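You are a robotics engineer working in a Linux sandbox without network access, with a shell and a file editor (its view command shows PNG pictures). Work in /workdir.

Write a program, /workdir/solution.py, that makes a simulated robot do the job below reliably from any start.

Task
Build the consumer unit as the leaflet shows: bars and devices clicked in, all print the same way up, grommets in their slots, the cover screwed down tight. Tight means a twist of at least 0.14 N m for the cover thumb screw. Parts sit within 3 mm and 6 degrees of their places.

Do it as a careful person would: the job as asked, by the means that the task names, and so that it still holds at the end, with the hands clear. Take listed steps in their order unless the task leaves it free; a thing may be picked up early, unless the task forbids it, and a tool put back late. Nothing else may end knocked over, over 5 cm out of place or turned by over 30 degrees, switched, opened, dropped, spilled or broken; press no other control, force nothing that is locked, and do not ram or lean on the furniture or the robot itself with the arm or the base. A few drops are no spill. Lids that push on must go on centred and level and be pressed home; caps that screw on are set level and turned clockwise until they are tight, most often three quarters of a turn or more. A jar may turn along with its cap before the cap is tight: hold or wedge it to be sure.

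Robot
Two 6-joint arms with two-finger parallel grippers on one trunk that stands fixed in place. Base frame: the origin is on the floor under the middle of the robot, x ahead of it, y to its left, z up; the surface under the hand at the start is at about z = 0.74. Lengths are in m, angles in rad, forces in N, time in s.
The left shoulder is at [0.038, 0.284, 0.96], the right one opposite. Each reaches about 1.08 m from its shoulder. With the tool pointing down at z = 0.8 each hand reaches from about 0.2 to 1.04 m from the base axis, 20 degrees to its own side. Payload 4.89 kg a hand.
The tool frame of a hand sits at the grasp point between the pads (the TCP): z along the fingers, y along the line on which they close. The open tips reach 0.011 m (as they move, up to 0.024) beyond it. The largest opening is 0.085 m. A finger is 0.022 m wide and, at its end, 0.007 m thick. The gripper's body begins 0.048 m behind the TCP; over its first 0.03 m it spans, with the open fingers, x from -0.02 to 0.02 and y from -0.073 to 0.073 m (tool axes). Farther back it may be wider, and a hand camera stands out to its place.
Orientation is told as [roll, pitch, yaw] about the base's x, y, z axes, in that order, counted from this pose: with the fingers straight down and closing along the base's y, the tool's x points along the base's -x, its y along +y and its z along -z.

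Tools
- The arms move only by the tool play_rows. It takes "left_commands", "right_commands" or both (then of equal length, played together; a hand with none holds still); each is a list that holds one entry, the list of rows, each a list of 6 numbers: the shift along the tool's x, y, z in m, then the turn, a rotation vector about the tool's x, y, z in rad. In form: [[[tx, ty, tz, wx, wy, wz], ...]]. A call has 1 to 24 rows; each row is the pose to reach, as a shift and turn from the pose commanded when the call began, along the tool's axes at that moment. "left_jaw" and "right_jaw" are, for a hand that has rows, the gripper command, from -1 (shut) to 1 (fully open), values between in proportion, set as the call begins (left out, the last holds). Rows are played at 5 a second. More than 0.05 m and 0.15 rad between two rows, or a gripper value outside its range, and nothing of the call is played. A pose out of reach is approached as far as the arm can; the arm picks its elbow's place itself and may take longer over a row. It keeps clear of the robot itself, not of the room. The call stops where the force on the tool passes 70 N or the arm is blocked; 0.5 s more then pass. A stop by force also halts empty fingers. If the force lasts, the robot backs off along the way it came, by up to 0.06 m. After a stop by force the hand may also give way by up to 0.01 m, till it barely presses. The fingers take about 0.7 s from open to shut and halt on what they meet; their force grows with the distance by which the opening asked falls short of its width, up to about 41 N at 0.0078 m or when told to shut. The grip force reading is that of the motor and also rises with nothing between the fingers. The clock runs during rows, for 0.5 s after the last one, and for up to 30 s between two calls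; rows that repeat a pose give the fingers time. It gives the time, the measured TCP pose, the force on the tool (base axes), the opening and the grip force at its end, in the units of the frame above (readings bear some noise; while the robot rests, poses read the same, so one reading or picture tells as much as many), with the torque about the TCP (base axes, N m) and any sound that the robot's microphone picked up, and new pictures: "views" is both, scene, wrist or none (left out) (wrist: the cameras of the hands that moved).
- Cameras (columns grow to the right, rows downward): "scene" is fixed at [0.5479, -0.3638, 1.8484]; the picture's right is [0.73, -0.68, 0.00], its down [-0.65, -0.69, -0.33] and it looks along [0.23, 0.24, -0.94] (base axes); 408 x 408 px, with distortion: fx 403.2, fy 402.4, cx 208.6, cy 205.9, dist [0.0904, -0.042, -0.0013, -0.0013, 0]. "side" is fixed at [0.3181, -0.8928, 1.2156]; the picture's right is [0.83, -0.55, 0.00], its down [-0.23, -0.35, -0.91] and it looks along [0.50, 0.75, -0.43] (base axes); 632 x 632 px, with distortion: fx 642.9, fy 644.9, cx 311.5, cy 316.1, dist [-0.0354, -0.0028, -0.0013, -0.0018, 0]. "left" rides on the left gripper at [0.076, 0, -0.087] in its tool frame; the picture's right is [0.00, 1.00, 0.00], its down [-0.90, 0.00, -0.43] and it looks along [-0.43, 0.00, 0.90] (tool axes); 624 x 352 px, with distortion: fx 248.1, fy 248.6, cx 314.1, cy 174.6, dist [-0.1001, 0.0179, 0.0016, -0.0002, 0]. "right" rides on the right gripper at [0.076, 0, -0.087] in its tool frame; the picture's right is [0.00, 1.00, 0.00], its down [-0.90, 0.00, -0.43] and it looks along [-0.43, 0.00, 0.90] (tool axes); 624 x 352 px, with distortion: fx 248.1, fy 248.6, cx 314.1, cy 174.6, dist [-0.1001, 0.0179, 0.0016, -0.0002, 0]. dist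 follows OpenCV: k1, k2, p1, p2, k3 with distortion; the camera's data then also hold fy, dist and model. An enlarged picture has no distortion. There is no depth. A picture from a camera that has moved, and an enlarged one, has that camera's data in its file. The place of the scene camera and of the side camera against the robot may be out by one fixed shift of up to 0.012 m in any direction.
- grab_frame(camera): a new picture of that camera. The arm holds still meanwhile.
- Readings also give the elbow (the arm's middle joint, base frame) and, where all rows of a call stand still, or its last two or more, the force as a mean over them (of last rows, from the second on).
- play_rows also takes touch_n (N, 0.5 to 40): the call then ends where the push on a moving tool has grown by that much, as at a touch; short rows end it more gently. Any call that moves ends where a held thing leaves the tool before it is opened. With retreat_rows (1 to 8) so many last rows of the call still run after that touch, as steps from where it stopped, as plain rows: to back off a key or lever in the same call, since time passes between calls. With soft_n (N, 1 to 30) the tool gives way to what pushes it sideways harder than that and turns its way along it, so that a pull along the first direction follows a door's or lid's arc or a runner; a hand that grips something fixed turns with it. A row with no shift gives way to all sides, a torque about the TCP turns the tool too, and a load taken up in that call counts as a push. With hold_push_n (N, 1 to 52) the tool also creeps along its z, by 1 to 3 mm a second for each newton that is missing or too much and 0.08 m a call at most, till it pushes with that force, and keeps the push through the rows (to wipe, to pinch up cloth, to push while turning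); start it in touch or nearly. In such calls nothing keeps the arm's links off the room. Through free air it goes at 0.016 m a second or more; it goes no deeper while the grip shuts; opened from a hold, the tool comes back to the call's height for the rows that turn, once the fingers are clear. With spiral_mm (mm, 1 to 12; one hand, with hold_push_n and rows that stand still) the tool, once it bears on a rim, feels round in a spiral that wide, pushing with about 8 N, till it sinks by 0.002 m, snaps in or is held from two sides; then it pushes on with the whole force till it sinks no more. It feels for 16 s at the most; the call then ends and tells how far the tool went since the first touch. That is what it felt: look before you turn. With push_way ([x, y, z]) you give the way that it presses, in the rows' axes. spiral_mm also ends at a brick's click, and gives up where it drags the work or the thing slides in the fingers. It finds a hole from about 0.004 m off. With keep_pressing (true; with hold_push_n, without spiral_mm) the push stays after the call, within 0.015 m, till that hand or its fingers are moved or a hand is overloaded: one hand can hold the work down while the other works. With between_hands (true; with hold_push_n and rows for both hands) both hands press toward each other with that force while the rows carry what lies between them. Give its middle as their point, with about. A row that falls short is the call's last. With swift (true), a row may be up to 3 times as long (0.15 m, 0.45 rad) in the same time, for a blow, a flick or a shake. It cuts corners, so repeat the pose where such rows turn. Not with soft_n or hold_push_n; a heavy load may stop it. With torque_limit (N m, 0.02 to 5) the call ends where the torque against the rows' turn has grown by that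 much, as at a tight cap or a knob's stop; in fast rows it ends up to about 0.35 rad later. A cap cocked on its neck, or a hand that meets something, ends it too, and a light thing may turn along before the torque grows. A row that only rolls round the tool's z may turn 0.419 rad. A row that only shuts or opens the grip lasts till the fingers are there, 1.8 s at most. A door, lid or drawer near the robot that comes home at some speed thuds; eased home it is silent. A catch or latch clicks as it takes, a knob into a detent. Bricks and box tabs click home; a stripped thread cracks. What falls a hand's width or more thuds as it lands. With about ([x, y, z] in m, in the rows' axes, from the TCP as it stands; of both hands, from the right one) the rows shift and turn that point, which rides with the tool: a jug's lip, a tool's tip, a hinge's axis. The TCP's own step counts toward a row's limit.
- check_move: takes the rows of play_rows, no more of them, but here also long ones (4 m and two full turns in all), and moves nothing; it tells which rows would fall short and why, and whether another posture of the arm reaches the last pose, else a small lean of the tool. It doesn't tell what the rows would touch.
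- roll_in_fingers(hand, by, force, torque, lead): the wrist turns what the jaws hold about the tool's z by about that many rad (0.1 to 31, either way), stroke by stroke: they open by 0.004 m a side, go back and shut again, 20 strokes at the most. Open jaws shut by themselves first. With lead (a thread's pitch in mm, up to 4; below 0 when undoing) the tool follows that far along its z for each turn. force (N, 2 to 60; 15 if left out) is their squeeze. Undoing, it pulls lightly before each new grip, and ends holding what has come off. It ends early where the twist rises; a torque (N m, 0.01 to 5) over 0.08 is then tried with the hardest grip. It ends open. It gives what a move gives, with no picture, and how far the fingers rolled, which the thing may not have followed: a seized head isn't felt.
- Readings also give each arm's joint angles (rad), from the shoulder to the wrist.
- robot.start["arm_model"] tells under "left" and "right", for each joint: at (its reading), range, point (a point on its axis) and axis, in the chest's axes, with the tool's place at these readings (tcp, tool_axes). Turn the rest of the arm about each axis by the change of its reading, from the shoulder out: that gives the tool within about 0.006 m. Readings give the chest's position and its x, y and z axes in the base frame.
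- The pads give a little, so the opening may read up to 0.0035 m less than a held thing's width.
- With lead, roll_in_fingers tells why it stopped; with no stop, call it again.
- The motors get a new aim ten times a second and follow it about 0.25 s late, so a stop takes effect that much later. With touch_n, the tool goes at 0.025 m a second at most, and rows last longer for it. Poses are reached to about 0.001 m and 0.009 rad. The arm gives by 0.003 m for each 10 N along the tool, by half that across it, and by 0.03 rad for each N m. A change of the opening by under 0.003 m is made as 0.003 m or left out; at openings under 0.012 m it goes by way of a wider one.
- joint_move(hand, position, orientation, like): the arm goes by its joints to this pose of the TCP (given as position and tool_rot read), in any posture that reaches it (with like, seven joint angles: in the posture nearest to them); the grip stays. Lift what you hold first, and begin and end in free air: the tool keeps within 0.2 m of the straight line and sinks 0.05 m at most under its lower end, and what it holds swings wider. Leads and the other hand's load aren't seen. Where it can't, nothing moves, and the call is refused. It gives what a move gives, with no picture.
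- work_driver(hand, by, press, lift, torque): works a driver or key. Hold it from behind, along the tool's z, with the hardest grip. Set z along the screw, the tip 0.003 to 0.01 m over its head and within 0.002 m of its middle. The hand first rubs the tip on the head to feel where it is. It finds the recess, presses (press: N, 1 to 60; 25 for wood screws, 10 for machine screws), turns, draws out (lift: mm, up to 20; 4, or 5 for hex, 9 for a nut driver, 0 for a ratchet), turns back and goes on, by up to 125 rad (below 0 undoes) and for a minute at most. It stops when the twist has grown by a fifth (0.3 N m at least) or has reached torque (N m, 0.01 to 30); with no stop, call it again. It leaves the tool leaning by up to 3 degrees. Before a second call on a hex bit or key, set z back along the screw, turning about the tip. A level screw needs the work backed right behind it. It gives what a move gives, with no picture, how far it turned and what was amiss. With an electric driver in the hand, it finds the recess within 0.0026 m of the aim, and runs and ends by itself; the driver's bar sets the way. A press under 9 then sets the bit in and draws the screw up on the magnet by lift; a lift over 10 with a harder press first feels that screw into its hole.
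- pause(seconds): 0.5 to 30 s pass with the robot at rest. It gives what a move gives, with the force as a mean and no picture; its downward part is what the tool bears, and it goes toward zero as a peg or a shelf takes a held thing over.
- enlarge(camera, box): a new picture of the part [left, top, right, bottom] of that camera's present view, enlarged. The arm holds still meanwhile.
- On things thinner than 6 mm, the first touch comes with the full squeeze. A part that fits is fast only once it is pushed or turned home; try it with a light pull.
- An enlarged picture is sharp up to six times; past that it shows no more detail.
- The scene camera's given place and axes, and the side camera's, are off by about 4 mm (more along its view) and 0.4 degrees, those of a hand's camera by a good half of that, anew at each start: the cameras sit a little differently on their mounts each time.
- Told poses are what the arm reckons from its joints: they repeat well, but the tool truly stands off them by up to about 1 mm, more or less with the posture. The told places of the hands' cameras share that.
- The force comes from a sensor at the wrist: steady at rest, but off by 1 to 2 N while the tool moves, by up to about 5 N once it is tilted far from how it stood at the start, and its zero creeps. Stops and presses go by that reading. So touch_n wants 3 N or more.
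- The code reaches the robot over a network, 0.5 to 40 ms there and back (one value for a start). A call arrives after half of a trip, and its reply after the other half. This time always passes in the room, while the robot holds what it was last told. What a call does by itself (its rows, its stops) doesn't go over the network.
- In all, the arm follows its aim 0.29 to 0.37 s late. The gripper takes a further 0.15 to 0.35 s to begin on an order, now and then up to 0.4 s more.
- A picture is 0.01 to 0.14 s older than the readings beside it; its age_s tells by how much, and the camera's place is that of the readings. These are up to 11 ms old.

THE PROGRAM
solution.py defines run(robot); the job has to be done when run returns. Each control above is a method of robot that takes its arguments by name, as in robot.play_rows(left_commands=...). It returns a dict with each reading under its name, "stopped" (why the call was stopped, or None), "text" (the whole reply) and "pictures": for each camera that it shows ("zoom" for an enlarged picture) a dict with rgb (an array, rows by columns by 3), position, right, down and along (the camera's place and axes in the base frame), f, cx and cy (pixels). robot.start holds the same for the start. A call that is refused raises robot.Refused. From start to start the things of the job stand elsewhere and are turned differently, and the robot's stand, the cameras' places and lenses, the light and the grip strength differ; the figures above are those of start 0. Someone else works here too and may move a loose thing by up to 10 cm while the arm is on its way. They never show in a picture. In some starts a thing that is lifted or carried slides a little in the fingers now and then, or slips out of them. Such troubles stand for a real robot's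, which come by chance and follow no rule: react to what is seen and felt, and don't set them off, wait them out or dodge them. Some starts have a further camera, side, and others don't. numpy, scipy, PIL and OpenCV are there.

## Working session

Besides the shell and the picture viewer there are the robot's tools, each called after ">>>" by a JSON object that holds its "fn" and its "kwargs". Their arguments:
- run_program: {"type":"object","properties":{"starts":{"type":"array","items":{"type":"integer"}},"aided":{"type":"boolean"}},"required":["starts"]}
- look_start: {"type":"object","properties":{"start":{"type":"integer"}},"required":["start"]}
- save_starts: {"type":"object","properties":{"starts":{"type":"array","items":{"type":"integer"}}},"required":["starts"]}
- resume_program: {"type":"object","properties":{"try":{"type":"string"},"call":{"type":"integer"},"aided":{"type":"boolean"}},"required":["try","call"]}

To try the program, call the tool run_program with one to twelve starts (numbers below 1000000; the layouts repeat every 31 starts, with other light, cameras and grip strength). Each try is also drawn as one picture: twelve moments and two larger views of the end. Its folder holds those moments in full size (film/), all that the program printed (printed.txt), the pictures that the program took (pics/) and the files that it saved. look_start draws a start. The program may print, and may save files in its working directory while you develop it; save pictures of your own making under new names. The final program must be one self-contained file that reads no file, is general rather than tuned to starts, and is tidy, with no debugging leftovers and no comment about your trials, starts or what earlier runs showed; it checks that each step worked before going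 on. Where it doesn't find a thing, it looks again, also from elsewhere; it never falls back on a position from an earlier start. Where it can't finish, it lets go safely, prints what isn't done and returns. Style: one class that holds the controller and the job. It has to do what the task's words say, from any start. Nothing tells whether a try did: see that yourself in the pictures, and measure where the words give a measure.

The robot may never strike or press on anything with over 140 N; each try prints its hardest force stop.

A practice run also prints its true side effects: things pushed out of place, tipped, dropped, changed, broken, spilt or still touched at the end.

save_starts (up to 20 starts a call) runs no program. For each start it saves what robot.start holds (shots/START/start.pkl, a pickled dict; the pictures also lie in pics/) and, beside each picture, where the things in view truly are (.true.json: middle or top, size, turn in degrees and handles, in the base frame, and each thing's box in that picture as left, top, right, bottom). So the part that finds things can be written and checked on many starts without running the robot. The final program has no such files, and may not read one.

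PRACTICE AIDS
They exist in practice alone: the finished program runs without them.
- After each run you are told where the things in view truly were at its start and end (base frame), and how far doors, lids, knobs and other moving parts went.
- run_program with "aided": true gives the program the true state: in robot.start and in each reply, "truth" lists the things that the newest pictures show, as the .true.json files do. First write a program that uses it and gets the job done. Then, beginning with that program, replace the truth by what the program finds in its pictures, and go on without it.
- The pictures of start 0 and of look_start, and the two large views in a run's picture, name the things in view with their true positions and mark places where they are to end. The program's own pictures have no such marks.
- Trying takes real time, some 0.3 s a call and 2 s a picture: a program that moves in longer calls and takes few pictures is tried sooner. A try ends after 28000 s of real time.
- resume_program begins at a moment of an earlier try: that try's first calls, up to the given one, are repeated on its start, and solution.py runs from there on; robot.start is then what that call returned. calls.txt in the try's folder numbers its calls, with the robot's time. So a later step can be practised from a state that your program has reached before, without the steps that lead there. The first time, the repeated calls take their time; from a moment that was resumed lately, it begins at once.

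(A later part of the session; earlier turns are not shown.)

>>> {"fn": "run_program", "kwargs": {"starts": [0,1,2,3,4,5,6,7,8,9,13,14], "aided": true}}

```text
start 0: the program ran to its end; ended at 42 s after 31 calls; force stops 0; side effects: none; picture: runs/009_start0/film.png
truly, at the start (base frame, m): consumer unit case middle [0.846, -0.007, 0.767], turned -90.0 degrees; cable entry grommet middle [0.68, 0.428, 0.754], turned -22.0 degrees; cable entry grommet middle [0.671, 0.288, 0.754], turned 132.0 degrees; cable entry grommet middle [0.612, 0.06, 0.754], turned -50.0 degrees; consumer unit cover middle [0.841, 0.303, 0.751], turned -106.0 degrees; main isolator middle [1.0, -0.438, 0.758], turned -128.0 degrees; residual current device middle [0.64, -0.264, 0.758], turned 28.0 degrees; red plug-on breaker middle [0.949, -0.314, 0.777], turned -81.0 degrees; yellow plug-on breaker middle [0.822, -0.392, 0.777], turned -84.0 degrees; blue plug-on breaker middle [0.8, -0.225, 0.777], turned -90.0 degrees; blue plug-on breaker middle [0.763, -0.326, 0.777], turned -97.0 degrees; green plug-on breaker middle [0.927, -0.253, 0.777], turned -71.0 degrees; green plug-on breaker middle [0.791, -0.277, 0.777], turned -88.0 degrees; grey way blank middle [0.672, -0.123, 0.749], turned 4.0 degrees; grey way blank middle [0.763, -0.53, 0.749], turned 18.0 degrees; blue neutral bar middle [0.711, -0.421, 0.747], turned -179.0 degrees
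truly, at the end (base frame, m): consumer unit case middle [0.846, -0.007, 0.767], turned -90.0 degrees; cable entry grommet middle [0.68, 0.428, 0.754], turned -22.0 degrees; cable entry grommet middle [0.671, 0.288, 0.754], turned 132.0 degrees; cable entry grommet middle [0.612, 0.06, 0.754], turned -50.0 degrees; consumer unit cover middle [0.841, 0.303, 0.751], turned -106.0 degrees; main isolator middle [1.0, -0.438, 0.758], turned -128.0 degrees; residual current device middle [0.64, -0.264, 0.758], turned 28.0 degrees; red plug-on breaker middle [0.949, -0.314, 0.777], turned -81.0 degrees; yellow plug-on breaker middle [0.822, -0.392, 0.777], turned -84.0 degrees; blue plug-on breaker middle [0.8, -0.225, 0.777], turned -90.0 degrees; blue plug-on breaker middle [0.763, -0.326, 0.777], turned -97.0 degrees; green plug-on breaker middle [0.927, -0.253, 0.777], turned -71.0 degrees; green plug-on breaker middle [0.791, -0.277, 0.777], turned -88.0 degrees; grey way blank middle [0.672, -0.123, 0.749], turned 4.0 degrees; grey way blank middle [0.763, -0.53, 0.749], turned 18.0 degrees; blue neutral bar middle [0.711, -0.421, 0.747], turned -179.0 degrees
41.9 39

start 1: the program ran to its end; ended at 41 s after 31 calls; force stops 0; side effects: none; picture: runs/009_start1/film.png
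truly, at the start (base frame, m): consumer unit case middle [0.85, 0.03, 0.767], turned -90.0 degrees; cable entry grommet middle [0.761, 0.217, 0.754], turned -100.0 degrees; cable entry grommet middle [0.733, 0.398, 0.754], turned -148.0 degrees; cable entry grommet middle [0.62, 0.344, 0.754], turned 51.0 degrees; consumer unit cover middle [0.914, 0.376, 0.751], turned -84.0 degrees; main isolator middle [1.014, -0.298, 0.758], turned 94.0 degrees; residual current device middle [0.639, -0.04, 0.758], turned 2.0 degrees; red plug-on breaker middle [0.923, -0.194, 0.777], turned -106.0 degrees; yellow plug-on breaker middle [0.721, -0.381, 0.777], turned -109.0 degrees; blue plug-on breaker middle [0.904, -0.141, 0.777], turned -95.0 degrees; blue plug-on breaker middle [0.789, -0.298, 0.777], turned -93.0 degrees; green plug-on breaker middle [0.913, -0.29, 0.777], turned -105.0 degrees; green plug-on breaker middle [0.8, -0.151, 0.777], turned -79.0 degrees; grey way blank middle [0.826, -0.453, 0.749], turned 73.0 degrees; grey way blank middle [0.646, -0.293, 0.749], turned -77.0 degrees; blue neutral bar middle [0.798, -0.21, 0.747], turned -166.0 degrees
truly, at the end (base frame, m): consumer unit case middle [0.85, 0.03, 0.767], turned -90.0 degrees; cable entry grommet middle [0.761, 0.217, 0.754], turned -100.0 degrees; cable entry grommet middle [0.733, 0.398, 0.754], turned -148.0 degrees; cable entry grommet middle [0.62, 0.344, 0.754], turned 51.0 degrees; consumer unit cover middle [0.914, 0.376, 0.751], turned -84.0 degrees; main isolator middle [1.014, -0.298, 0.758], turned 94.0 degrees; residual current device middle [0.639, -0.04, 0.758], turned 2.0 degrees; red plug-on breaker middle [0.923, -0.194, 0.777], turned -106.0 degrees; yellow plug-on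 breaker middle [0.721, -0.381, 0.777], turned -109.0 degrees; blue plug-on breaker middle [0.904, -0.141, 0.777], turned -95.0 degrees; blue plug-on breaker middle [0.789, -0.298, 0.777], turned -93.0 degrees; green plug-on breaker middle [0.913, -0.29, 0.777], turned -105.0 degrees; green plug-on breaker middle [0.8, -0.151, 0.777], turned -79.0 degrees; grey way blank middle [0.826, -0.453, 0.749], turned 73.0 degrees; grey way blank middle [0.646, -0.293, 0.749], turned -77.0 degrees; blue neutral bar middle [0.798, -0.21, 0.747], turned -166.0 degrees
40.9 39

start 2: the program ran to its end; ended at 41 s after 31 calls; force stops 0; side effects: none; picture: runs/009_start2/film.png
truly, at the start (base frame, m): consumer unit case middle [0.889, 0.117, 0.767], turned -92.0 degrees; cable entry grommet middle [0.713, 0.47, 0.754], turned -71.0 degrees; cable entry grommet middle [0.703, 0.102, 0.754], turned 68.0 degrees; cable entry grommet middle [0.73, 0.561, 0.754], turned -116.0 degrees; consumer unit cover middle [0.919, 0.465, 0.751], turned -75.0 degrees; main isolator middle [1.076, -0.333, 0.758], turned 13.0 degrees; residual current device middle [0.709, -0.003, 0.758], turned -160.0 degrees; red plug-on breaker middle [0.92, -0.112, 0.777], turned -81.0 degrees; yellow plug-on breaker middle [0.832, -0.276, 0.777], turned -102.0 degrees; blue plug-on breaker middle [0.852, -0.045, 0.777], turned -91.0 degrees; blue plug-on breaker middle [0.824, -0.195, 0.777], turned -90.0 degrees; green plug-on breaker middle [0.924, -0.224, 0.777], turned -97.0 degrees; green plug-on breaker middle [0.82, -0.135, 0.777], turned -90.0 degrees; grey way blank middle [0.71, -0.131, 0.749], turned 30.0 degrees; grey way blank middle [1.019, -0.229, 0.749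], turned -32.0 degrees; blue neutral bar middle [0.731, -0.232, 0.747], turned -72.0 degrees
truly, at the end (base frame, m): consumer unit case middle [0.889, 0.117, 0.767], turned -92.0 degrees; cable entry grommet middle [0.713, 0.47, 0.754], turned -71.0 degrees; cable entry grommet middle [0.703, 0.102, 0.754], turned 68.0 degrees; cable entry grommet middle [0.73, 0.561, 0.754], turned -116.0 degrees; consumer unit cover middle [0.919, 0.465, 0.751], turned -75.0 degrees; main isolator middle [1.076, -0.333, 0.758], turned 13.0 degrees; residual current device middle [0.709, -0.003, 0.758], turned -160.0 degrees; red plug-on breaker middle [0.92, -0.112, 0.777], turned -81.0 degrees; yellow plug-on breaker middle [0.832, -0.276, 0.777], turned -102.0 degrees; blue plug-on breaker middle [0.852, -0.045, 0.777], turned -91.0 degrees; blue plug-on breaker middle [0.824, -0.195, 0.777], turned -90.0 degrees; green plug-on breaker middle [0.924, -0.224, 0.777], turned -97.0 degrees; green plug-on breaker middle [0.82, -0.135, 0.777], turned -90.0 degrees; grey way blank middle [0.71, -0.131, 0.749], turned 30.0 degrees; grey way blank middle [1.019, -0.229, 0.749], turned -32.0 degrees; blue neutral bar middle [0.731, -0.232, 0.747], turned -72.0 degrees
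40.9 39

start 3: the program ran to its end; ended at 42 s after 31 calls; force stops 0; side effects: none; picture: runs/009_start3/film.png
truly, at the start (base frame, m): consumer unit case middle [0.853, 0.14, 0.767], turned -93.0 degrees; cable entry grommet middle [0.694, 0.399, 0.754], turned 58.0 degrees; cable entry grommet middle [0.724, 0.25, 0.754], turned -14.0 degrees; cable entry grommet middle [0.632, 0.142, 0.754], turned 38.0 degrees; consumer unit cover middle [0.879, 0.456, 0.751], turned 10.0 degrees; main isolator middle [0.96, -0.325, 0.758], turned -7.0 degrees; residual current device middle [0.799, -0.352, 0.758], turned 152.0 degrees; red plug-on breaker middle [0.99, -0.159, 0.777], turned -110.0 degrees; yellow plug-on breaker middle [0.652, -0.208, 0.777], turned -74.0 degrees; blue plug-on breaker middle [0.798, -0.058, 0.777], turned -81.0 degrees; blue plug-on breaker middle [0.779, -0.233, 0.777], turned -99.0 degrees; green plug-on breaker middle [0.793, -0.179, 0.777], turned -83.0 degrees; green plug-on breaker middle [0.772, -0.127, 0.777], turned -87.0 degrees; grey way blank middle [0.94, -0.068, 0.773], turned -115.0 degrees; grey way blank middle [0.667, 0.006, 0.749], turned -167.0 degrees; blue neutral bar middle [0.624, -0.086, 0.747], turned 88.0 degrees
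truly, at the end (base frame, m): consumer unit case middle [0.853, 0.14, 0.767], turned -93.0 degrees; cable entry grommet middle [0.694, 0.399, 0.754], turned 58.0 degrees; cable entry grommet middle [0.724, 0.25, 0.754], turned -14.0 degrees; cable entry grommet middle [0.632, 0.142, 0.754], turned 38.0 degrees; consumer unit cover middle [0.879, 0.456, 0.751], turned 10.0 degrees; main isolator middle [0.96, -0.325, 0.758], turned -7.0 degrees; residual current device middle [0.799, -0.352, 0.758], turned 152.0 degrees; red plug-on breaker middle [0.99, -0.159, 0.777], turned -110.0 degrees; yellow plug-on breaker middle [0.652, -0.208, 0.777], turned -74.0 degrees; blue plug-on breaker middle [0.798, -0.058, 0.777], turned -81.0 degrees; blue plug-on breaker middle [0.779, -0.233, 0.777], turned -99.0 degrees; green plug-on breaker middle [0.793, -0.179, 0.777], turned -83.0 degrees; green plug-on breaker middle [0.772, -0.127, 0.777], turned -87.0 degrees; grey way blank middle [0.94, -0.068, 0.773], turned -115.0 degrees; grey way blank middle [0.667, 0.006, 0.749], turned -167.0 degrees; blue neutral bar middle [0.624, -0.086, 0.747], turned 88.0 degrees
42.2 39

start 4: the program ran to its end; ended at 43 s after 31 calls; force stops 0; side effects: none; picture: runs/009_start4/film.png
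truly, at the start (base frame, m): consumer unit case middle [0.856, -0.014, 0.767], turned 95.0 degrees; cable entry grommet middle [0.635, 0.317, 0.754], turned 80.0 degrees; cable entry grommet middle [0.67, 0.009, 0.754], turned 150.0 degrees; cable entry grommet middle [0.718, -0.029, 0.754], turned -84.0 degrees; consumer unit cover middle [0.782, 0.348, 0.751], turned -88.0 degrees; main isolator middle [0.7, -0.476, 0.758], turned -137.0 degrees; residual current device middle [0.965, -0.492, 0.758], turned 172.0 degrees; red plug-on breaker middle [0.778, -0.239, 0.777], turned -83.0 degrees; yellow plug-on breaker middle [0.866, -0.308, 0.777], turned -100.0 degrees; blue plug-on breaker middle [0.931, -0.21, 0.777], turned -83.0 degrees; blue plug-on breaker middle [0.75, -0.374, 0.777], turned -105.0 degrees; green plug-on breaker middle [0.886, -0.369, 0.777], turned -72.0 degrees; green plug-on breaker middle [0.769, -0.318, 0.777], turned -91.0 degrees; grey way blank middle [0.648, -0.104, 0.749], turned 9.0 degrees; grey way blank middle [0.671, -0.237, 0.749], turned -115.0 degrees; blue neutral bar middle [0.592, -0.204, 0.747], turned -89.0 degrees
truly, at the end (base frame, m): consumer unit case middle [0.856, -0.014, 0.767], turned 95.0 degrees; cable entry grommet middle [0.635, 0.317, 0.754], turned 80.0 degrees; cable entry grommet middle [0.67, 0.009, 0.754], turned 150.0 degrees; cable entry grommet middle [0.718, -0.029, 0.754], turned -84.0 degrees; consumer unit cover middle [0.782, 0.348, 0.751], turned -88.0 degrees; main isolator middle [0.7, -0.476, 0.758], turned -137.0 degrees; residual current device middle [0.965, -0.492, 0.758], turned 172.0 degrees; red plug-on breaker middle [0.778, -0.239, 0.777], turned -83.0 degrees; yellow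 plug-on breaker middle [0.866, -0.308, 0.777], turned -100.0 degrees; blue plug-on breaker middle [0.931, -0.21, 0.777], turned -83.0 degrees; blue plug-on breaker middle [0.75, -0.374, 0.777], turned -105.0 degrees; green plug-on breaker middle [0.886, -0.369, 0.777], turned -72.0 degrees; green plug-on breaker middle [0.769, -0.318, 0.777], turned -91.0 degrees; grey way blank middle [0.648, -0.104, 0.749], turned 9.0 degrees; grey way blank middle [0.671, -0.237, 0.749], turned -115.0 degrees; blue neutral bar middle [0.592, -0.204, 0.747], turned -89.0 degrees
42.7 39

start 5: the program ran to its end; ended at 44 s after 31 calls; force stops 0; side effects: none; picture: runs/009_start5/film.png
truly, at the start (base frame, m): consumer unit case middle [0.855, 0.092, 0.767], turned -84.0 degrees; cable entry grommet middle [0.644, 0.516, 0.754], turned 178.0 degrees; cable entry grommet middle [0.701, 0.096, 0.754], turned -102.0 degrees; cable entry grommet middle [0.738, 0.273, 0.754], turned -40.0 degrees; consumer unit cover middle [0.87, 0.484, 0.751], turned 95.0 degrees; main isolator middle [0.993, -0.3, 0.758], turned -96.0 degrees; residual current device middle [0.734, -0.006, 0.758], turned 3.0 degrees; red plug-on breaker middle [0.885, -0.207, 0.777], turned -75.0 degrees; yellow plug-on breaker middle [0.829, -0.317, 0.777], turned -122.0 degrees; blue plug-on breaker middle [0.852, -0.098, 0.777], turned -73.0 degrees; blue plug-on breaker middle [0.766, -0.238, 0.777], turned -70.0 degrees; green plug-on breaker middle [0.878, -0.253, 0.777], turned -93.0 degrees; green plug-on breaker middle [0.767, -0.177, 0.777], turned -97.0 degrees; grey way blank middle [0.974, -0.165, 0.749], turned 84.0 degrees; grey way blank middle [0.624, -0.255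, 0.749], turned -156.0 degrees; blue neutral bar middle [0.687, -0.115, 0.747], turned 41.0 degrees
truly, at the end (base frame, m): consumer unit case middle [0.855, 0.092, 0.767], turned -84.0 degrees; cable entry grommet middle [0.644, 0.516, 0.754], turned 178.0 degrees; cable entry grommet middle [0.701, 0.096, 0.754], turned -102.0 degrees; cable entry grommet middle [0.738, 0.273, 0.754], turned -40.0 degrees; consumer unit cover middle [0.87, 0.484, 0.751], turned 95.0 degrees; main isolator middle [0.993, -0.3, 0.758], turned -96.0 degrees; residual current device middle [0.734, -0.006, 0.758], turned 3.0 degrees; red plug-on breaker middle [0.885, -0.207, 0.777], turned -75.0 degrees; yellow plug-on breaker middle [0.829, -0.317, 0.777], turned -122.0 degrees; blue plug-on breaker middle [0.852, -0.098, 0.777], turned -73.0 degrees; blue plug-on breaker middle [0.766, -0.238, 0.777], turned -70.0 degrees; green plug-on breaker middle [0.878, -0.253, 0.777], turned -93.0 degrees; green plug-on breaker middle [0.767, -0.177, 0.777], turned -97.0 degrees; grey way blank middle [0.974, -0.165, 0.749], turned 84.0 degrees; grey way blank middle [0.624, -0.255, 0.749], turned -156.0 degrees; blue neutral bar middle [0.687, -0.115, 0.747], turned 41.0 degrees
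43.5 41

start 6: the program ran to its end; ended at 43 s after 31 calls; force stops 0; side effects: none; picture: runs/009_start6/film.png
truly, at the start (base frame, m): consumer unit case middle [0.903, 0.141, 0.767], turned -96.0 degrees; cable entry grommet middle [0.722, 0.555, 0.754], turned -168.0 degrees; cable entry grommet middle [0.773, 0.332, 0.754], turned 39.0 degrees; cable entry grommet middle [0.717, 0.43, 0.754], turned -137.0 degrees; consumer unit cover middle [0.905, 0.444, 0.751], turned -91.0 degrees; main isolator middle [0.728, -0.383, 0.758], turned 24.0 degrees; residual current device middle [0.834, -0.048, 0.777], turned -78.0 degrees; red plug-on breaker middle [1.008, -0.141, 0.777], turned -59.0 degrees; yellow plug-on breaker middle [0.793, -0.275, 0.777], turned -87.0 degrees; blue plug-on breaker middle [0.961, -0.07, 0.777], turned -108.0 degrees; blue plug-on breaker middle [0.819, -0.21, 0.777], turned -66.0 degrees; green plug-on breaker middle [1.048, -0.216, 0.777], turned -67.0 degrees; green plug-on breaker middle [0.813, -0.126, 0.777], turned -63.0 degrees; grey way blank middle [0.696, 0.155, 0.749], turned 90.0 degrees; grey way blank middle [0.697, -0.126, 0.749], turned 95.0 degrees; blue neutral bar middle [0.678, -0.267, 0.747], turned -43.0 degrees
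truly, at the end (base frame, m): consumer unit case middle [0.903, 0.141, 0.767], turned -96.0 degrees; cable entry grommet middle [0.722, 0.555, 0.754], turned -168.0 degrees; cable entry grommet middle [0.773, 0.332, 0.754], turned 39.0 degrees; cable entry grommet middle [0.717, 0.43, 0.754], turned -137.0 degrees; consumer unit cover middle [0.905, 0.444, 0.751], turned -91.0 degrees; main isolator middle [0.728, -0.383, 0.758], turned 24.0 degrees; residual current device middle [0.834, -0.048, 0.777], turned -78.0 degrees; red plug-on breaker middle [1.008, -0.141, 0.777], turned -59.0 degrees; yellow plug-on breaker middle [0.793, -0.275, 0.777], turned -87.0 degrees; blue plug-on breaker middle [0.961, -0.07, 0.777], turned -108.0 degrees; blue plug-on breaker middle [0.819, -0.21, 0.777], turned -66.0 degrees; green plug-on breaker middle [1.048, -0.216, 0.777], turned -67.0 degrees; green plug-on breaker middle [0.813, -0.126, 0.777], turned -63.0 degrees; grey way blank middle [0.696, 0.155, 0.749], turned 90.0 degrees; grey way blank middle [0.697, -0.126, 0.749], turned 95.0 degrees; blue neutral bar middle [0.678, -0.267, 0.747], turned -43.0 degrees
42.7 40

start 7: the program ran to its end; ended at 43 s after 31 calls; force stops 0; side effects: none; picture: runs/009_start7/film.png
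truly, at the start (base frame, m): consumer unit case middle [0.861, -0.006, 0.767], turned -87.0 degrees; cable entry grommet middle [0.658, 0.192, 0.754], turned -138.0 degrees; cable entry grommet middle [0.637, -0.178, 0.754], turned 45.0 degrees; cable entry grommet middle [0.671, 0.262, 0.754], turned 110.0 degrees; consumer unit cover middle [0.865, 0.325, 0.751], turned -96.0 degrees; main isolator middle [0.998, -0.483, 0.758], turned -120.0 degrees; residual current device middle [0.611, -0.286, 0.758], turned 24.0 degrees; red plug-on breaker middle [0.872, -0.279, 0.777], turned -85.0 degrees; yellow plug-on breaker middle [0.838, -0.451, 0.777], turned -111.0 degrees; blue plug-on breaker middle [0.932, -0.191, 0.777], turned -110.0 degrees; blue plug-on breaker middle [0.745, -0.345, 0.777], turned -73.0 degrees; green plug-on breaker middle [0.852, -0.354, 0.777], turned -79.0 degrees; green plug-on breaker middle [0.766, -0.291, 0.777], turned -89.0 degrees; grey way blank middle [0.664, -0.509, 0.749], turned 31.0 degrees; grey way blank middle [0.726, -0.204, 0.749], turned 85.0 degrees; blue neutral bar middle [0.623, 0.082, 0.747], turned -68.0 degrees
truly, at the end (base frame, m): consumer unit case middle [0.861, -0.006, 0.767], turned -87.0 degrees; cable entry grommet middle [0.658, 0.192, 0.754], turned -138.0 degrees; cable entry grommet middle [0.637, -0.178, 0.754], turned 45.0 degrees; cable entry grommet middle [0.671, 0.262, 0.754], turned 110.0 degrees; consumer unit cover middle [0.865, 0.325, 0.751], turned -96.0 degrees; main isolator middle [0.998, -0.483, 0.758], turned -120.0 degrees; residual current device middle [0.611, -0.286, 0.758], turned 24.0 degrees; red plug-on breaker middle [0.872, -0.279, 0.777], turned -85.0 degrees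; yellow plug-on breaker middle [0.838, -0.451, 0.777], turned -111.0 degrees; blue plug-on breaker middle [0.932, -0.191, 0.777], turned -110.0 degrees; blue plug-on breaker middle [0.745, -0.345, 0.777], turned -73.0 degrees; green plug-on breaker middle [0.852, -0.354, 0.777], turned -79.0 degrees; green plug-on breaker middle [0.766, -0.291, 0.777], turned -89.0 degrees; grey way blank middle [0.664, -0.509, 0.749], turned 31.0 degrees; grey way blank middle [0.726, -0.204, 0.749], turned 85.0 degrees; blue neutral bar middle [0.623, 0.082, 0.747], turned -68.0 degrees
43.1 41

start 8: the program ran to its end; ended at 43 s after 31 calls; force stops 0; side effects: none; picture: runs/009_start8/film.png
truly, at the start (base frame, m): consumer unit case middle [0.85, 0.08, 0.767], turned -90.0 degrees; cable entry grommet middle [0.747, 0.28, 0.754], turned 173.0 degrees; cable entry grommet middle [0.637, 0.526, 0.754], turned 125.0 degrees; cable entry grommet middle [0.659, 0.312, 0.754], turned 154.0 degrees; consumer unit cover middle [0.839, 0.476, 0.751], turned -90.0 degrees; main isolator middle [1.068, -0.334, 0.758], turned -88.0 degrees; residual current device middle [0.664, 0.041, 0.758], turned -141.0 degrees; red plug-on breaker middle [0.883, -0.208, 0.777], turned -99.0 degrees; yellow plug-on breaker middle [0.793, -0.308, 0.777], turned -77.0 degrees; blue plug-on breaker middle [0.872, -0.093, 0.777], turned -96.0 degrees; blue plug-on breaker middle [0.697, -0.245, 0.777], turned -66.0 degrees; green plug-on breaker middle [0.975, -0.135, 0.777], turned -80.0 degrees; green plug-on breaker middle [0.736, -0.142, 0.777], turned -107.0 degrees; grey way blank middle [0.867, -0.159, 0.749], turned 89.0 degrees; grey way blank middle [0.632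, -0.152, 0.749], turned 2.0 degrees; blue neutral bar middle [0.688, -0.072, 0.747], turned 28.0 degrees
truly, at the end (base frame, m): consumer unit case middle [0.85, 0.08, 0.767], turned -90.0 degrees; cable entry grommet middle [0.747, 0.28, 0.754], turned 173.0 degrees; cable entry grommet middle [0.637, 0.526, 0.754], turned 125.0 degrees; cable entry grommet middle [0.659, 0.312, 0.754], turned 154.0 degrees; consumer unit cover middle [0.839, 0.476, 0.751], turned -90.0 degrees; main isolator middle [1.068, -0.334, 0.758], turned -88.0 degrees; residual current device middle [0.664, 0.041, 0.758], turned -141.0 degrees; red plug-on breaker middle [0.883, -0.208, 0.777], turned -99.0 degrees; yellow plug-on breaker middle [0.793, -0.308, 0.777], turned -77.0 degrees; blue plug-on breaker middle [0.872, -0.093, 0.777], turned -96.0 degrees; blue plug-on breaker middle [0.697, -0.245, 0.777], turned -66.0 degrees; green plug-on breaker middle [0.975, -0.135, 0.777], turned -80.0 degrees; green plug-on breaker middle [0.736, -0.142, 0.777], turned -107.0 degrees; grey way blank middle [0.867, -0.159, 0.749], turned 89.0 degrees; grey way blank middle [0.632, -0.152, 0.749], turned 2.0 degrees; blue neutral bar middle [0.688, -0.072, 0.747], turned 28.0 degrees
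42.8 42

start 9: the program ran to its end; ended at 43 s after 31 calls; force stops 0; side effects: none; picture: runs/009_start9/film.png
truly, at the start (base frame, m): consumer unit case middle [0.847, -0.025, 0.767], turned -81.0 degrees; cable entry grommet middle [0.687, 0.302, 0.754], turned -25.0 degrees; cable entry grommet middle [0.637, 0.415, 0.754], turned 5.0 degrees; cable entry grommet middle [0.612, 0.026, 0.754], turned -51.0 degrees; consumer unit cover middle [0.898, 0.341, 0.751], turned 89.0 degrees; main isolator middle [1.013, -0.38, 0.758], turned -72.0 degrees; residual current device middle [0.664, -0.372, 0.758], turned -12.0 degrees; red plug-on breaker middle [0.888, -0.364, 0.777], turned -95.0 degrees; yellow plug-on breaker middle [0.768, -0.437, 0.777], turned -109.0 degrees; blue plug-on breaker middle [0.847, -0.219, 0.777], turned -69.0 degrees; blue plug-on breaker middle [0.773, -0.37, 0.777], turned -86.0 degrees; green plug-on breaker middle [0.867, -0.438, 0.777], turned -72.0 degrees; green plug-on breaker middle [0.773, -0.323, 0.777], turned -95.0 degrees; grey way blank middle [0.885, -0.279, 0.773], turned -90.0 degrees; grey way blank middle [0.952, -0.555, 0.749], turned 153.0 degrees; blue neutral bar middle [0.625, -0.111, 0.747], turned 155.0 degrees
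truly, at the end (base frame, m): consumer unit case middle [0.847, -0.025, 0.767], turned -81.0 degrees; cable entry grommet middle [0.687, 0.302, 0.754], turned -25.0 degrees; cable entry grommet middle [0.637, 0.415, 0.754], turned 5.0 degrees; cable entry grommet middle [0.612, 0.026, 0.754], turned -51.0 degrees; consumer unit cover middle [0.898, 0.341, 0.751], turned 89.0 degrees; main isolator middle [1.013, -0.38, 0.758], turned -72.0 degrees; residual current device middle [0.664, -0.372, 0.758], turned -12.0 degrees; red plug-on breaker middle [0.888, -0.364, 0.777], turned -95.0 degrees; yellow plug-on breaker middle [0.768, -0.437, 0.777], turned -109.0 degrees; blue plug-on breaker middle [0.847, -0.219, 0.777], turned -69.0 degrees; blue plug-on breaker middle [0.773, -0.37, 0.777], turned -86.0 degrees; green plug-on breaker middle [0.867, -0.438, 0.777], turned -72.0 degrees; green plug-on breaker middle [0.773, -0.323, 0.777], turned -95.0 degrees; grey way blank middle [0.885, -0.279, 0.773], turned -90.0 degrees; grey way blank middle [0.952, -0.555, 0.749], turned 153.0 degrees; blue neutral bar middle [0.625, -0.111, 0.747], turned 155.0 degrees
42.8 42

start 13: the program ran to its end; ended at 42 s after 31 calls; force stops 0; side effects: none; picture: runs/009_start13/film.png
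truly, at the start (base frame, m): consumer unit case middle [0.855, 0.029, 0.767], turned 83.0 degrees; cable entry grommet middle [0.696, 0.448, 0.754], turned 74.0 degrees; cable entry grommet middle [0.633, 0.22, 0.754], turned 161.0 degrees; cable entry grommet middle [0.703, 0.01, 0.754], turned -163.0 degrees; consumer unit cover middle [0.856, 0.358, 0.751], turned -93.0 degrees; main isolator middle [0.677, -0.417, 0.758], turned -13.0 degrees; residual current device middle [1.012, -0.338, 0.758], turned 5.0 degrees; red plug-on breaker middle [0.935, -0.247, 0.777], turned -78.0 degrees; yellow plug-on breaker middle [0.873, -0.341, 0.777], turned -92.0 degrees; blue plug-on breaker middle [0.763, -0.17, 0.777], turned -99.0 degrees; blue plug-on breaker middle [0.689, -0.312, 0.777], turned -55.0 degrees; green plug-on breaker middle [0.82, -0.293, 0.777], turned -100.0 degrees; green plug-on breaker middle [0.659, -0.224, 0.777], turned -55.0 degrees; grey way blank middle [0.807, -0.421, 0.749], turned -153.0 degrees; grey way blank middle [0.98, -0.497, 0.749], turned 110.0 degrees; blue neutral bar middle [0.693, -0.115, 0.747], turned 6.0 degrees
truly, at the end (base frame, m): consumer unit case middle [0.855, 0.029, 0.767], turned 83.0 degrees; cable entry grommet middle [0.696, 0.448, 0.754], turned 74.0 degrees; cable entry grommet middle [0.633, 0.22, 0.754], turned 161.0 degrees; cable entry grommet middle [0.703, 0.01, 0.754], turned -163.0 degrees; consumer unit cover middle [0.856, 0.358, 0.751], turned -93.0 degrees; main isolator middle [0.677, -0.417, 0.758], turned -13.0 degrees; residual current device middle [1.012, -0.338, 0.758], turned 5.0 degrees; red plug-on breaker middle [0.935, -0.247, 0.777], turned -78.0 degrees; yellow plug-on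 breaker middle [0.873, -0.341, 0.777], turned -92.0 degrees; blue plug-on breaker middle [0.763, -0.17, 0.777], turned -99.0 degrees; blue plug-on breaker middle [0.689, -0.312, 0.777], turned -55.0 degrees; green plug-on breaker middle [0.82, -0.293, 0.777], turned -100.0 degrees; green plug-on breaker middle [0.659, -0.224, 0.777], turned -55.0 degrees; grey way blank middle [0.807, -0.421, 0.749], turned -153.0 degrees; grey way blank middle [0.98, -0.497, 0.749], turned 110.0 degrees; blue neutral bar middle [0.693, -0.115, 0.747], turned 6.0 degrees
41.5 40

start 14: the program ran to its end; ended at 42 s after 31 calls; force stops 0; side effects: none; picture: runs/009_start14/film.png
truly, at the start (base frame, m): consumer unit case middle [0.85, 0.08, 0.767], turned -90.0 degrees; cable entry grommet middle [0.631, 0.261, 0.754], turned -67.0 degrees; cable entry grommet middle [0.632, 0.191, 0.754], turned -145.0 degrees; cable entry grommet middle [0.695, 0.31, 0.754], turned 166.0 degrees; consumer unit cover middle [0.925, 0.399, 0.751], turned 159.0 degrees; main isolator middle [0.94, -0.357, 0.758], turned -34.0 degrees; residual current device middle [0.679, 0.044, 0.758], turned -152.0 degrees; red plug-on breaker middle [0.923, -0.205, 0.777], turned -83.0 degrees; yellow plug-on breaker middle [0.756, -0.304, 0.777], turned -98.0 degrees; blue plug-on breaker middle [0.819, -0.126, 0.777], turned -78.0 degrees; blue plug-on breaker middle [0.78, -0.254, 0.777], turned -89.0 degrees; green plug-on breaker middle [0.947, -0.265, 0.777], turned -83.0 degrees; green plug-on breaker middle [0.79, -0.209, 0.777], turned -106.0 degrees; grey way blank middle [0.809, -0.441, 0.749], turned -60.0 degrees; grey way blank middle [0.681, -0.207, 0.749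], turned -17.0 degrees; blue neutral bar middle [0.7, -0.062, 0.747], turned 114.0 degrees
truly, at the end (base frame, m): consumer unit case middle [0.85, 0.08, 0.767], turned -90.0 degrees; cable entry grommet middle [0.631, 0.261, 0.754], turned -67.0 degrees; cable entry grommet middle [0.632, 0.191, 0.754], turned -145.0 degrees; cable entry grommet middle [0.695, 0.31, 0.754], turned 166.0 degrees; consumer unit cover middle [0.925, 0.399, 0.751], turned 159.0 degrees; main isolator middle [0.94, -0.357, 0.758], turned -34.0 degrees; residual current device middle [0.679, 0.044, 0.758], turned -152.0 degrees; red plug-on breaker middle [0.923, -0.205, 0.777], turned -83.0 degrees; yellow plug-on breaker middle [0.756, -0.304, 0.777], turned -98.0 degrees; blue plug-on breaker middle [0.819, -0.126, 0.777], turned -78.0 degrees; blue plug-on breaker middle [0.78, -0.254, 0.777], turned -89.0 degrees; green plug-on breaker middle [0.947, -0.265, 0.777], turned -83.0 degrees; green plug-on breaker middle [0.79, -0.209, 0.777], turned -106.0 degrees; grey way blank middle [0.809, -0.441, 0.749], turned -60.0 degrees; grey way blank middle [0.681, -0.207, 0.749], turned -17.0 degrees; blue neutral bar middle [0.7, -0.062, 0.747], turned 114.0 degrees
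42.0 41
```

```bash
cd /workdir && ls && wc -l src/* dev/* && cat src/a_geometry.py
```

```text
dev
pics
runs
shots
show_true.py
solution.py
src
start0
tmp
  160 src/a_geometry.py
   70 src/c_arm.py
  138 src/d_vision.py
   77 dev/dims.py
    8 dev/dims2.py
   43 dev/dims3.py
   46 dev/exp_base.py
   24 dev/kin0.py
   48 dev/lib0.py
   36 dev/lib1.py
    7 dev/lib2.py
   13 dev/mont.py
   17 dev/rect.py
   24 dev/vis.py
  711 total
"""Builds the consumer unit of the leaflet with two arms and their hand cameras.

Every part has a small model of convex solids. The hand cameras survey the table, colour proposes
where each part lies, and a fit of the model's edges gives its pose. A planner finds a grip that
suits both the pick and the seat, by way of the table or the screw stand where a part has to be
turned or handed to the other arm. Parts are measured again in the fingers, pressed home and checked.
"""
from functools import lru_cache
from itertools import combinations, product
from types import SimpleNamespace as Record

import cv2
import numpy as np
from scipy.spatial import ConvexHull
from scipy.spatial.transform import Rotation

MM = 0.001
TABLE = 0.74
HANDS = ("left", "right")
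SIDE = {"left": 1.0, "right": -1.0}
UP = np.array([0.0, 0.0, 1.0])
POINT_DOWN = np.diag([-1.0, 1.0, -1.0])


# ---------------------------------------------------------------- poses

def turn(axis, degrees):
    """Rotation matrix about the x, y or z axis."""
    return Rotation.from_euler(axis, degrees, degrees=True).as_matrix()


def pose(position=(0, 0, 0), rotation=np.eye(3)):
    out = np.eye(4)
    out[:3, :3], out[:3, 3] = rotation, position
    return out


def inverse(frame):
    return pose(-frame[:3, :3].T @ frame[:3, 3], frame[:3, :3].T)


def carried(frame, points):
    """Points of a frame, told in its parent frame."""
    return np.asarray(points) @ frame[:3, :3].T + frame[:3, 3]


def shifted(frame, step):
    return pose(frame[:3, 3] + step, frame[:3, :3])


def step_of(frame):
    """A pose as a shift and a rotation vector."""
    return np.r_[frame[:3, 3], Rotation.from_matrix(frame[:3, :3]).as_rotvec()]


def pose_of(step):
    return pose(step[:3], Rotation.from_rotvec(step[3:]).as_matrix())


def gap(first, second):
    """Distance and angle between two poses."""
    step = step_of(inverse(first) @ second)
    return np.linalg.norm(step[:3]), np.linalg.norm(step[3:])


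def unit(vector):
    return vector / np.maximum(np.linalg.norm(vector, axis=-1, keepdims=True), 1e-12)


# ---------------------------------------------------------------- solids (given in mm)

def solid(points, tone, smooth=False):
    points = np.array(points, float) * MM
    equations = ConvexHull(points).equations
    _, first = np.unique(equations.round(6) + 0.0, axis=0, return_index=True)
    return Record(points=points, planes=equations[first], tone=tone, smooth=smooth)


def box(x, y, z, tone):
    return solid(list(product(x, y, z)), tone)


def tapered(x, y, levels, tone):
    """Stacked rectangles (z, half x, half y) about one upright axis."""
    return solid([(x + i * a, y + j * b, z) for z, a, b in levels for i in (-1, 1) for j in (-1, 1)], tone)


def drum(x, y, levels, tone, sides=20):
    """Stacked circles (z, radius) about one upright axis."""
    angles = np.arange(sides) * 2 * np.pi / sides
    return solid([(x + r * np.cos(a), y + r * np.sin(a), z) for z, r in levels for a in angles], tone, True)


def plane_stack(solids):
    most = max(len(s.planes) for s in solids)
    return np.array([s.planes[np.minimum(np.arange(most), len(s.planes) - 1)] for s in solids])


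def inside(planes, points):
    """For each point and solid, whether the point lies in it."""
    return (np.einsum("spk,mk->msp", planes[..., :3], points) + planes[..., 3]).max(axis=2) < 0


def edge_samples(solids, spacing):
    """Points along the edges that can show: rows of place, direction, both face normals, roundness."""
    rows = []
    for index, s in enumerate(solids):
        touches = np.abs(s.points @ s.planes[:, :3].T + s.planes[:, 3]) < 1e-7
        for a, b in combinations(range(len(s.planes)), 2):
            ends = s.points[touches[:, a] & touches[:, b]]
            if len(ends) != 2:
                continue
            length = np.linalg.norm(ends[1] - ends[0])
            first, second = s.planes[a, :3], s.planes[b, :3]
            if length < (0.4 if s.smooth else 2.5) * MM:
                continue
            count = max(1, round(length / spacing))
            for t in (np.arange(count) + 0.5) / count:
                rows.append(np.r_[ends[0] + t * (ends[1] - ends[0]), (ends[1] - ends[0]) / length,
                                  first, second, s.smooth and first @ second > 0.8, index])
    rows = np.array(rows)
    planes, tones = plane_stack(solids), np.array([s.tone for s in solids])
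    own = rows[:, 13].astype(int)
    filled, alike = [], []
    for i, j in ((1, -1), (-1, 1), (1, 1)):
        hit = inside(planes, rows[:, :3] + 0.1 * MM * (i * rows[:, 6:9] + j * rows[:, 9:12]))
        filled.append(hit.any(axis=1))
        alike.append((hit & (tones == tones[own, None])).any(axis=1))
    count = np.sum(filled, axis=0)
    seam = (count == 1) & np.any(alike, axis=0)
    return rows[(count < 3) & ~seam]


def face_samples(solids, spacing):
    """Points on the bare faces, with their normals and tones."""
    rng = np.random.default_rng(0)
    points, normals, tones = [], [], []
    for s in solids:
        hull = ConvexHull(s.points)
        corners = s.points[hull.simplices]
        areas = np.linalg.norm(np.cross(corners[:, 1] - corners[:, 0], corners[:, 2] - corners[:, 0]), axis=1)
        chosen = rng.choice(len(areas), int(hull.area / spacing ** 2) + 1, p=areas / areas.sum())
        points.append(np.einsum("mc,mck->mk", rng.dirichlet(np.ones(3), len(chosen)), corners[chosen]))
        normals.append(hull.equations[chosen, :3])
        tones += [s.tone] * len(chosen)
    points, normals = np.vstack(points), np.vstack(normals)
    bare = ~inside(plane_stack(solids), points + 0.1 * MM * normals).any(axis=1)
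    return Record(points=points[bare], normals=normals[bare], tones=np.array(tones)[bare])


def shape(body, details=(), spacing=2.5):
    """A part's model. The body hides things and can be run into; the details only show."""
    solids = list(body) + list(details)
    lows = np.array([s.points.min(axis=0) for s in body])
    highs = np.array([s.points.max(axis=0) for s in body])
    low, high = lows.min(axis=0), highs.max(axis=0)
    return Record(body=body, planes=plane_stack(body), edges=edge_samples(solids, spacing * MM),
                  faces=face_samples(solids, 1.4 * spacing * MM), middles=(lows + highs) / 2,
                  halves=(highs - lows) / 2, corners=np.array(list(product(*zip(low, high)))),
                  centre=(low + high) / 2, radius=np.linalg.norm(high - low) / 2)
```

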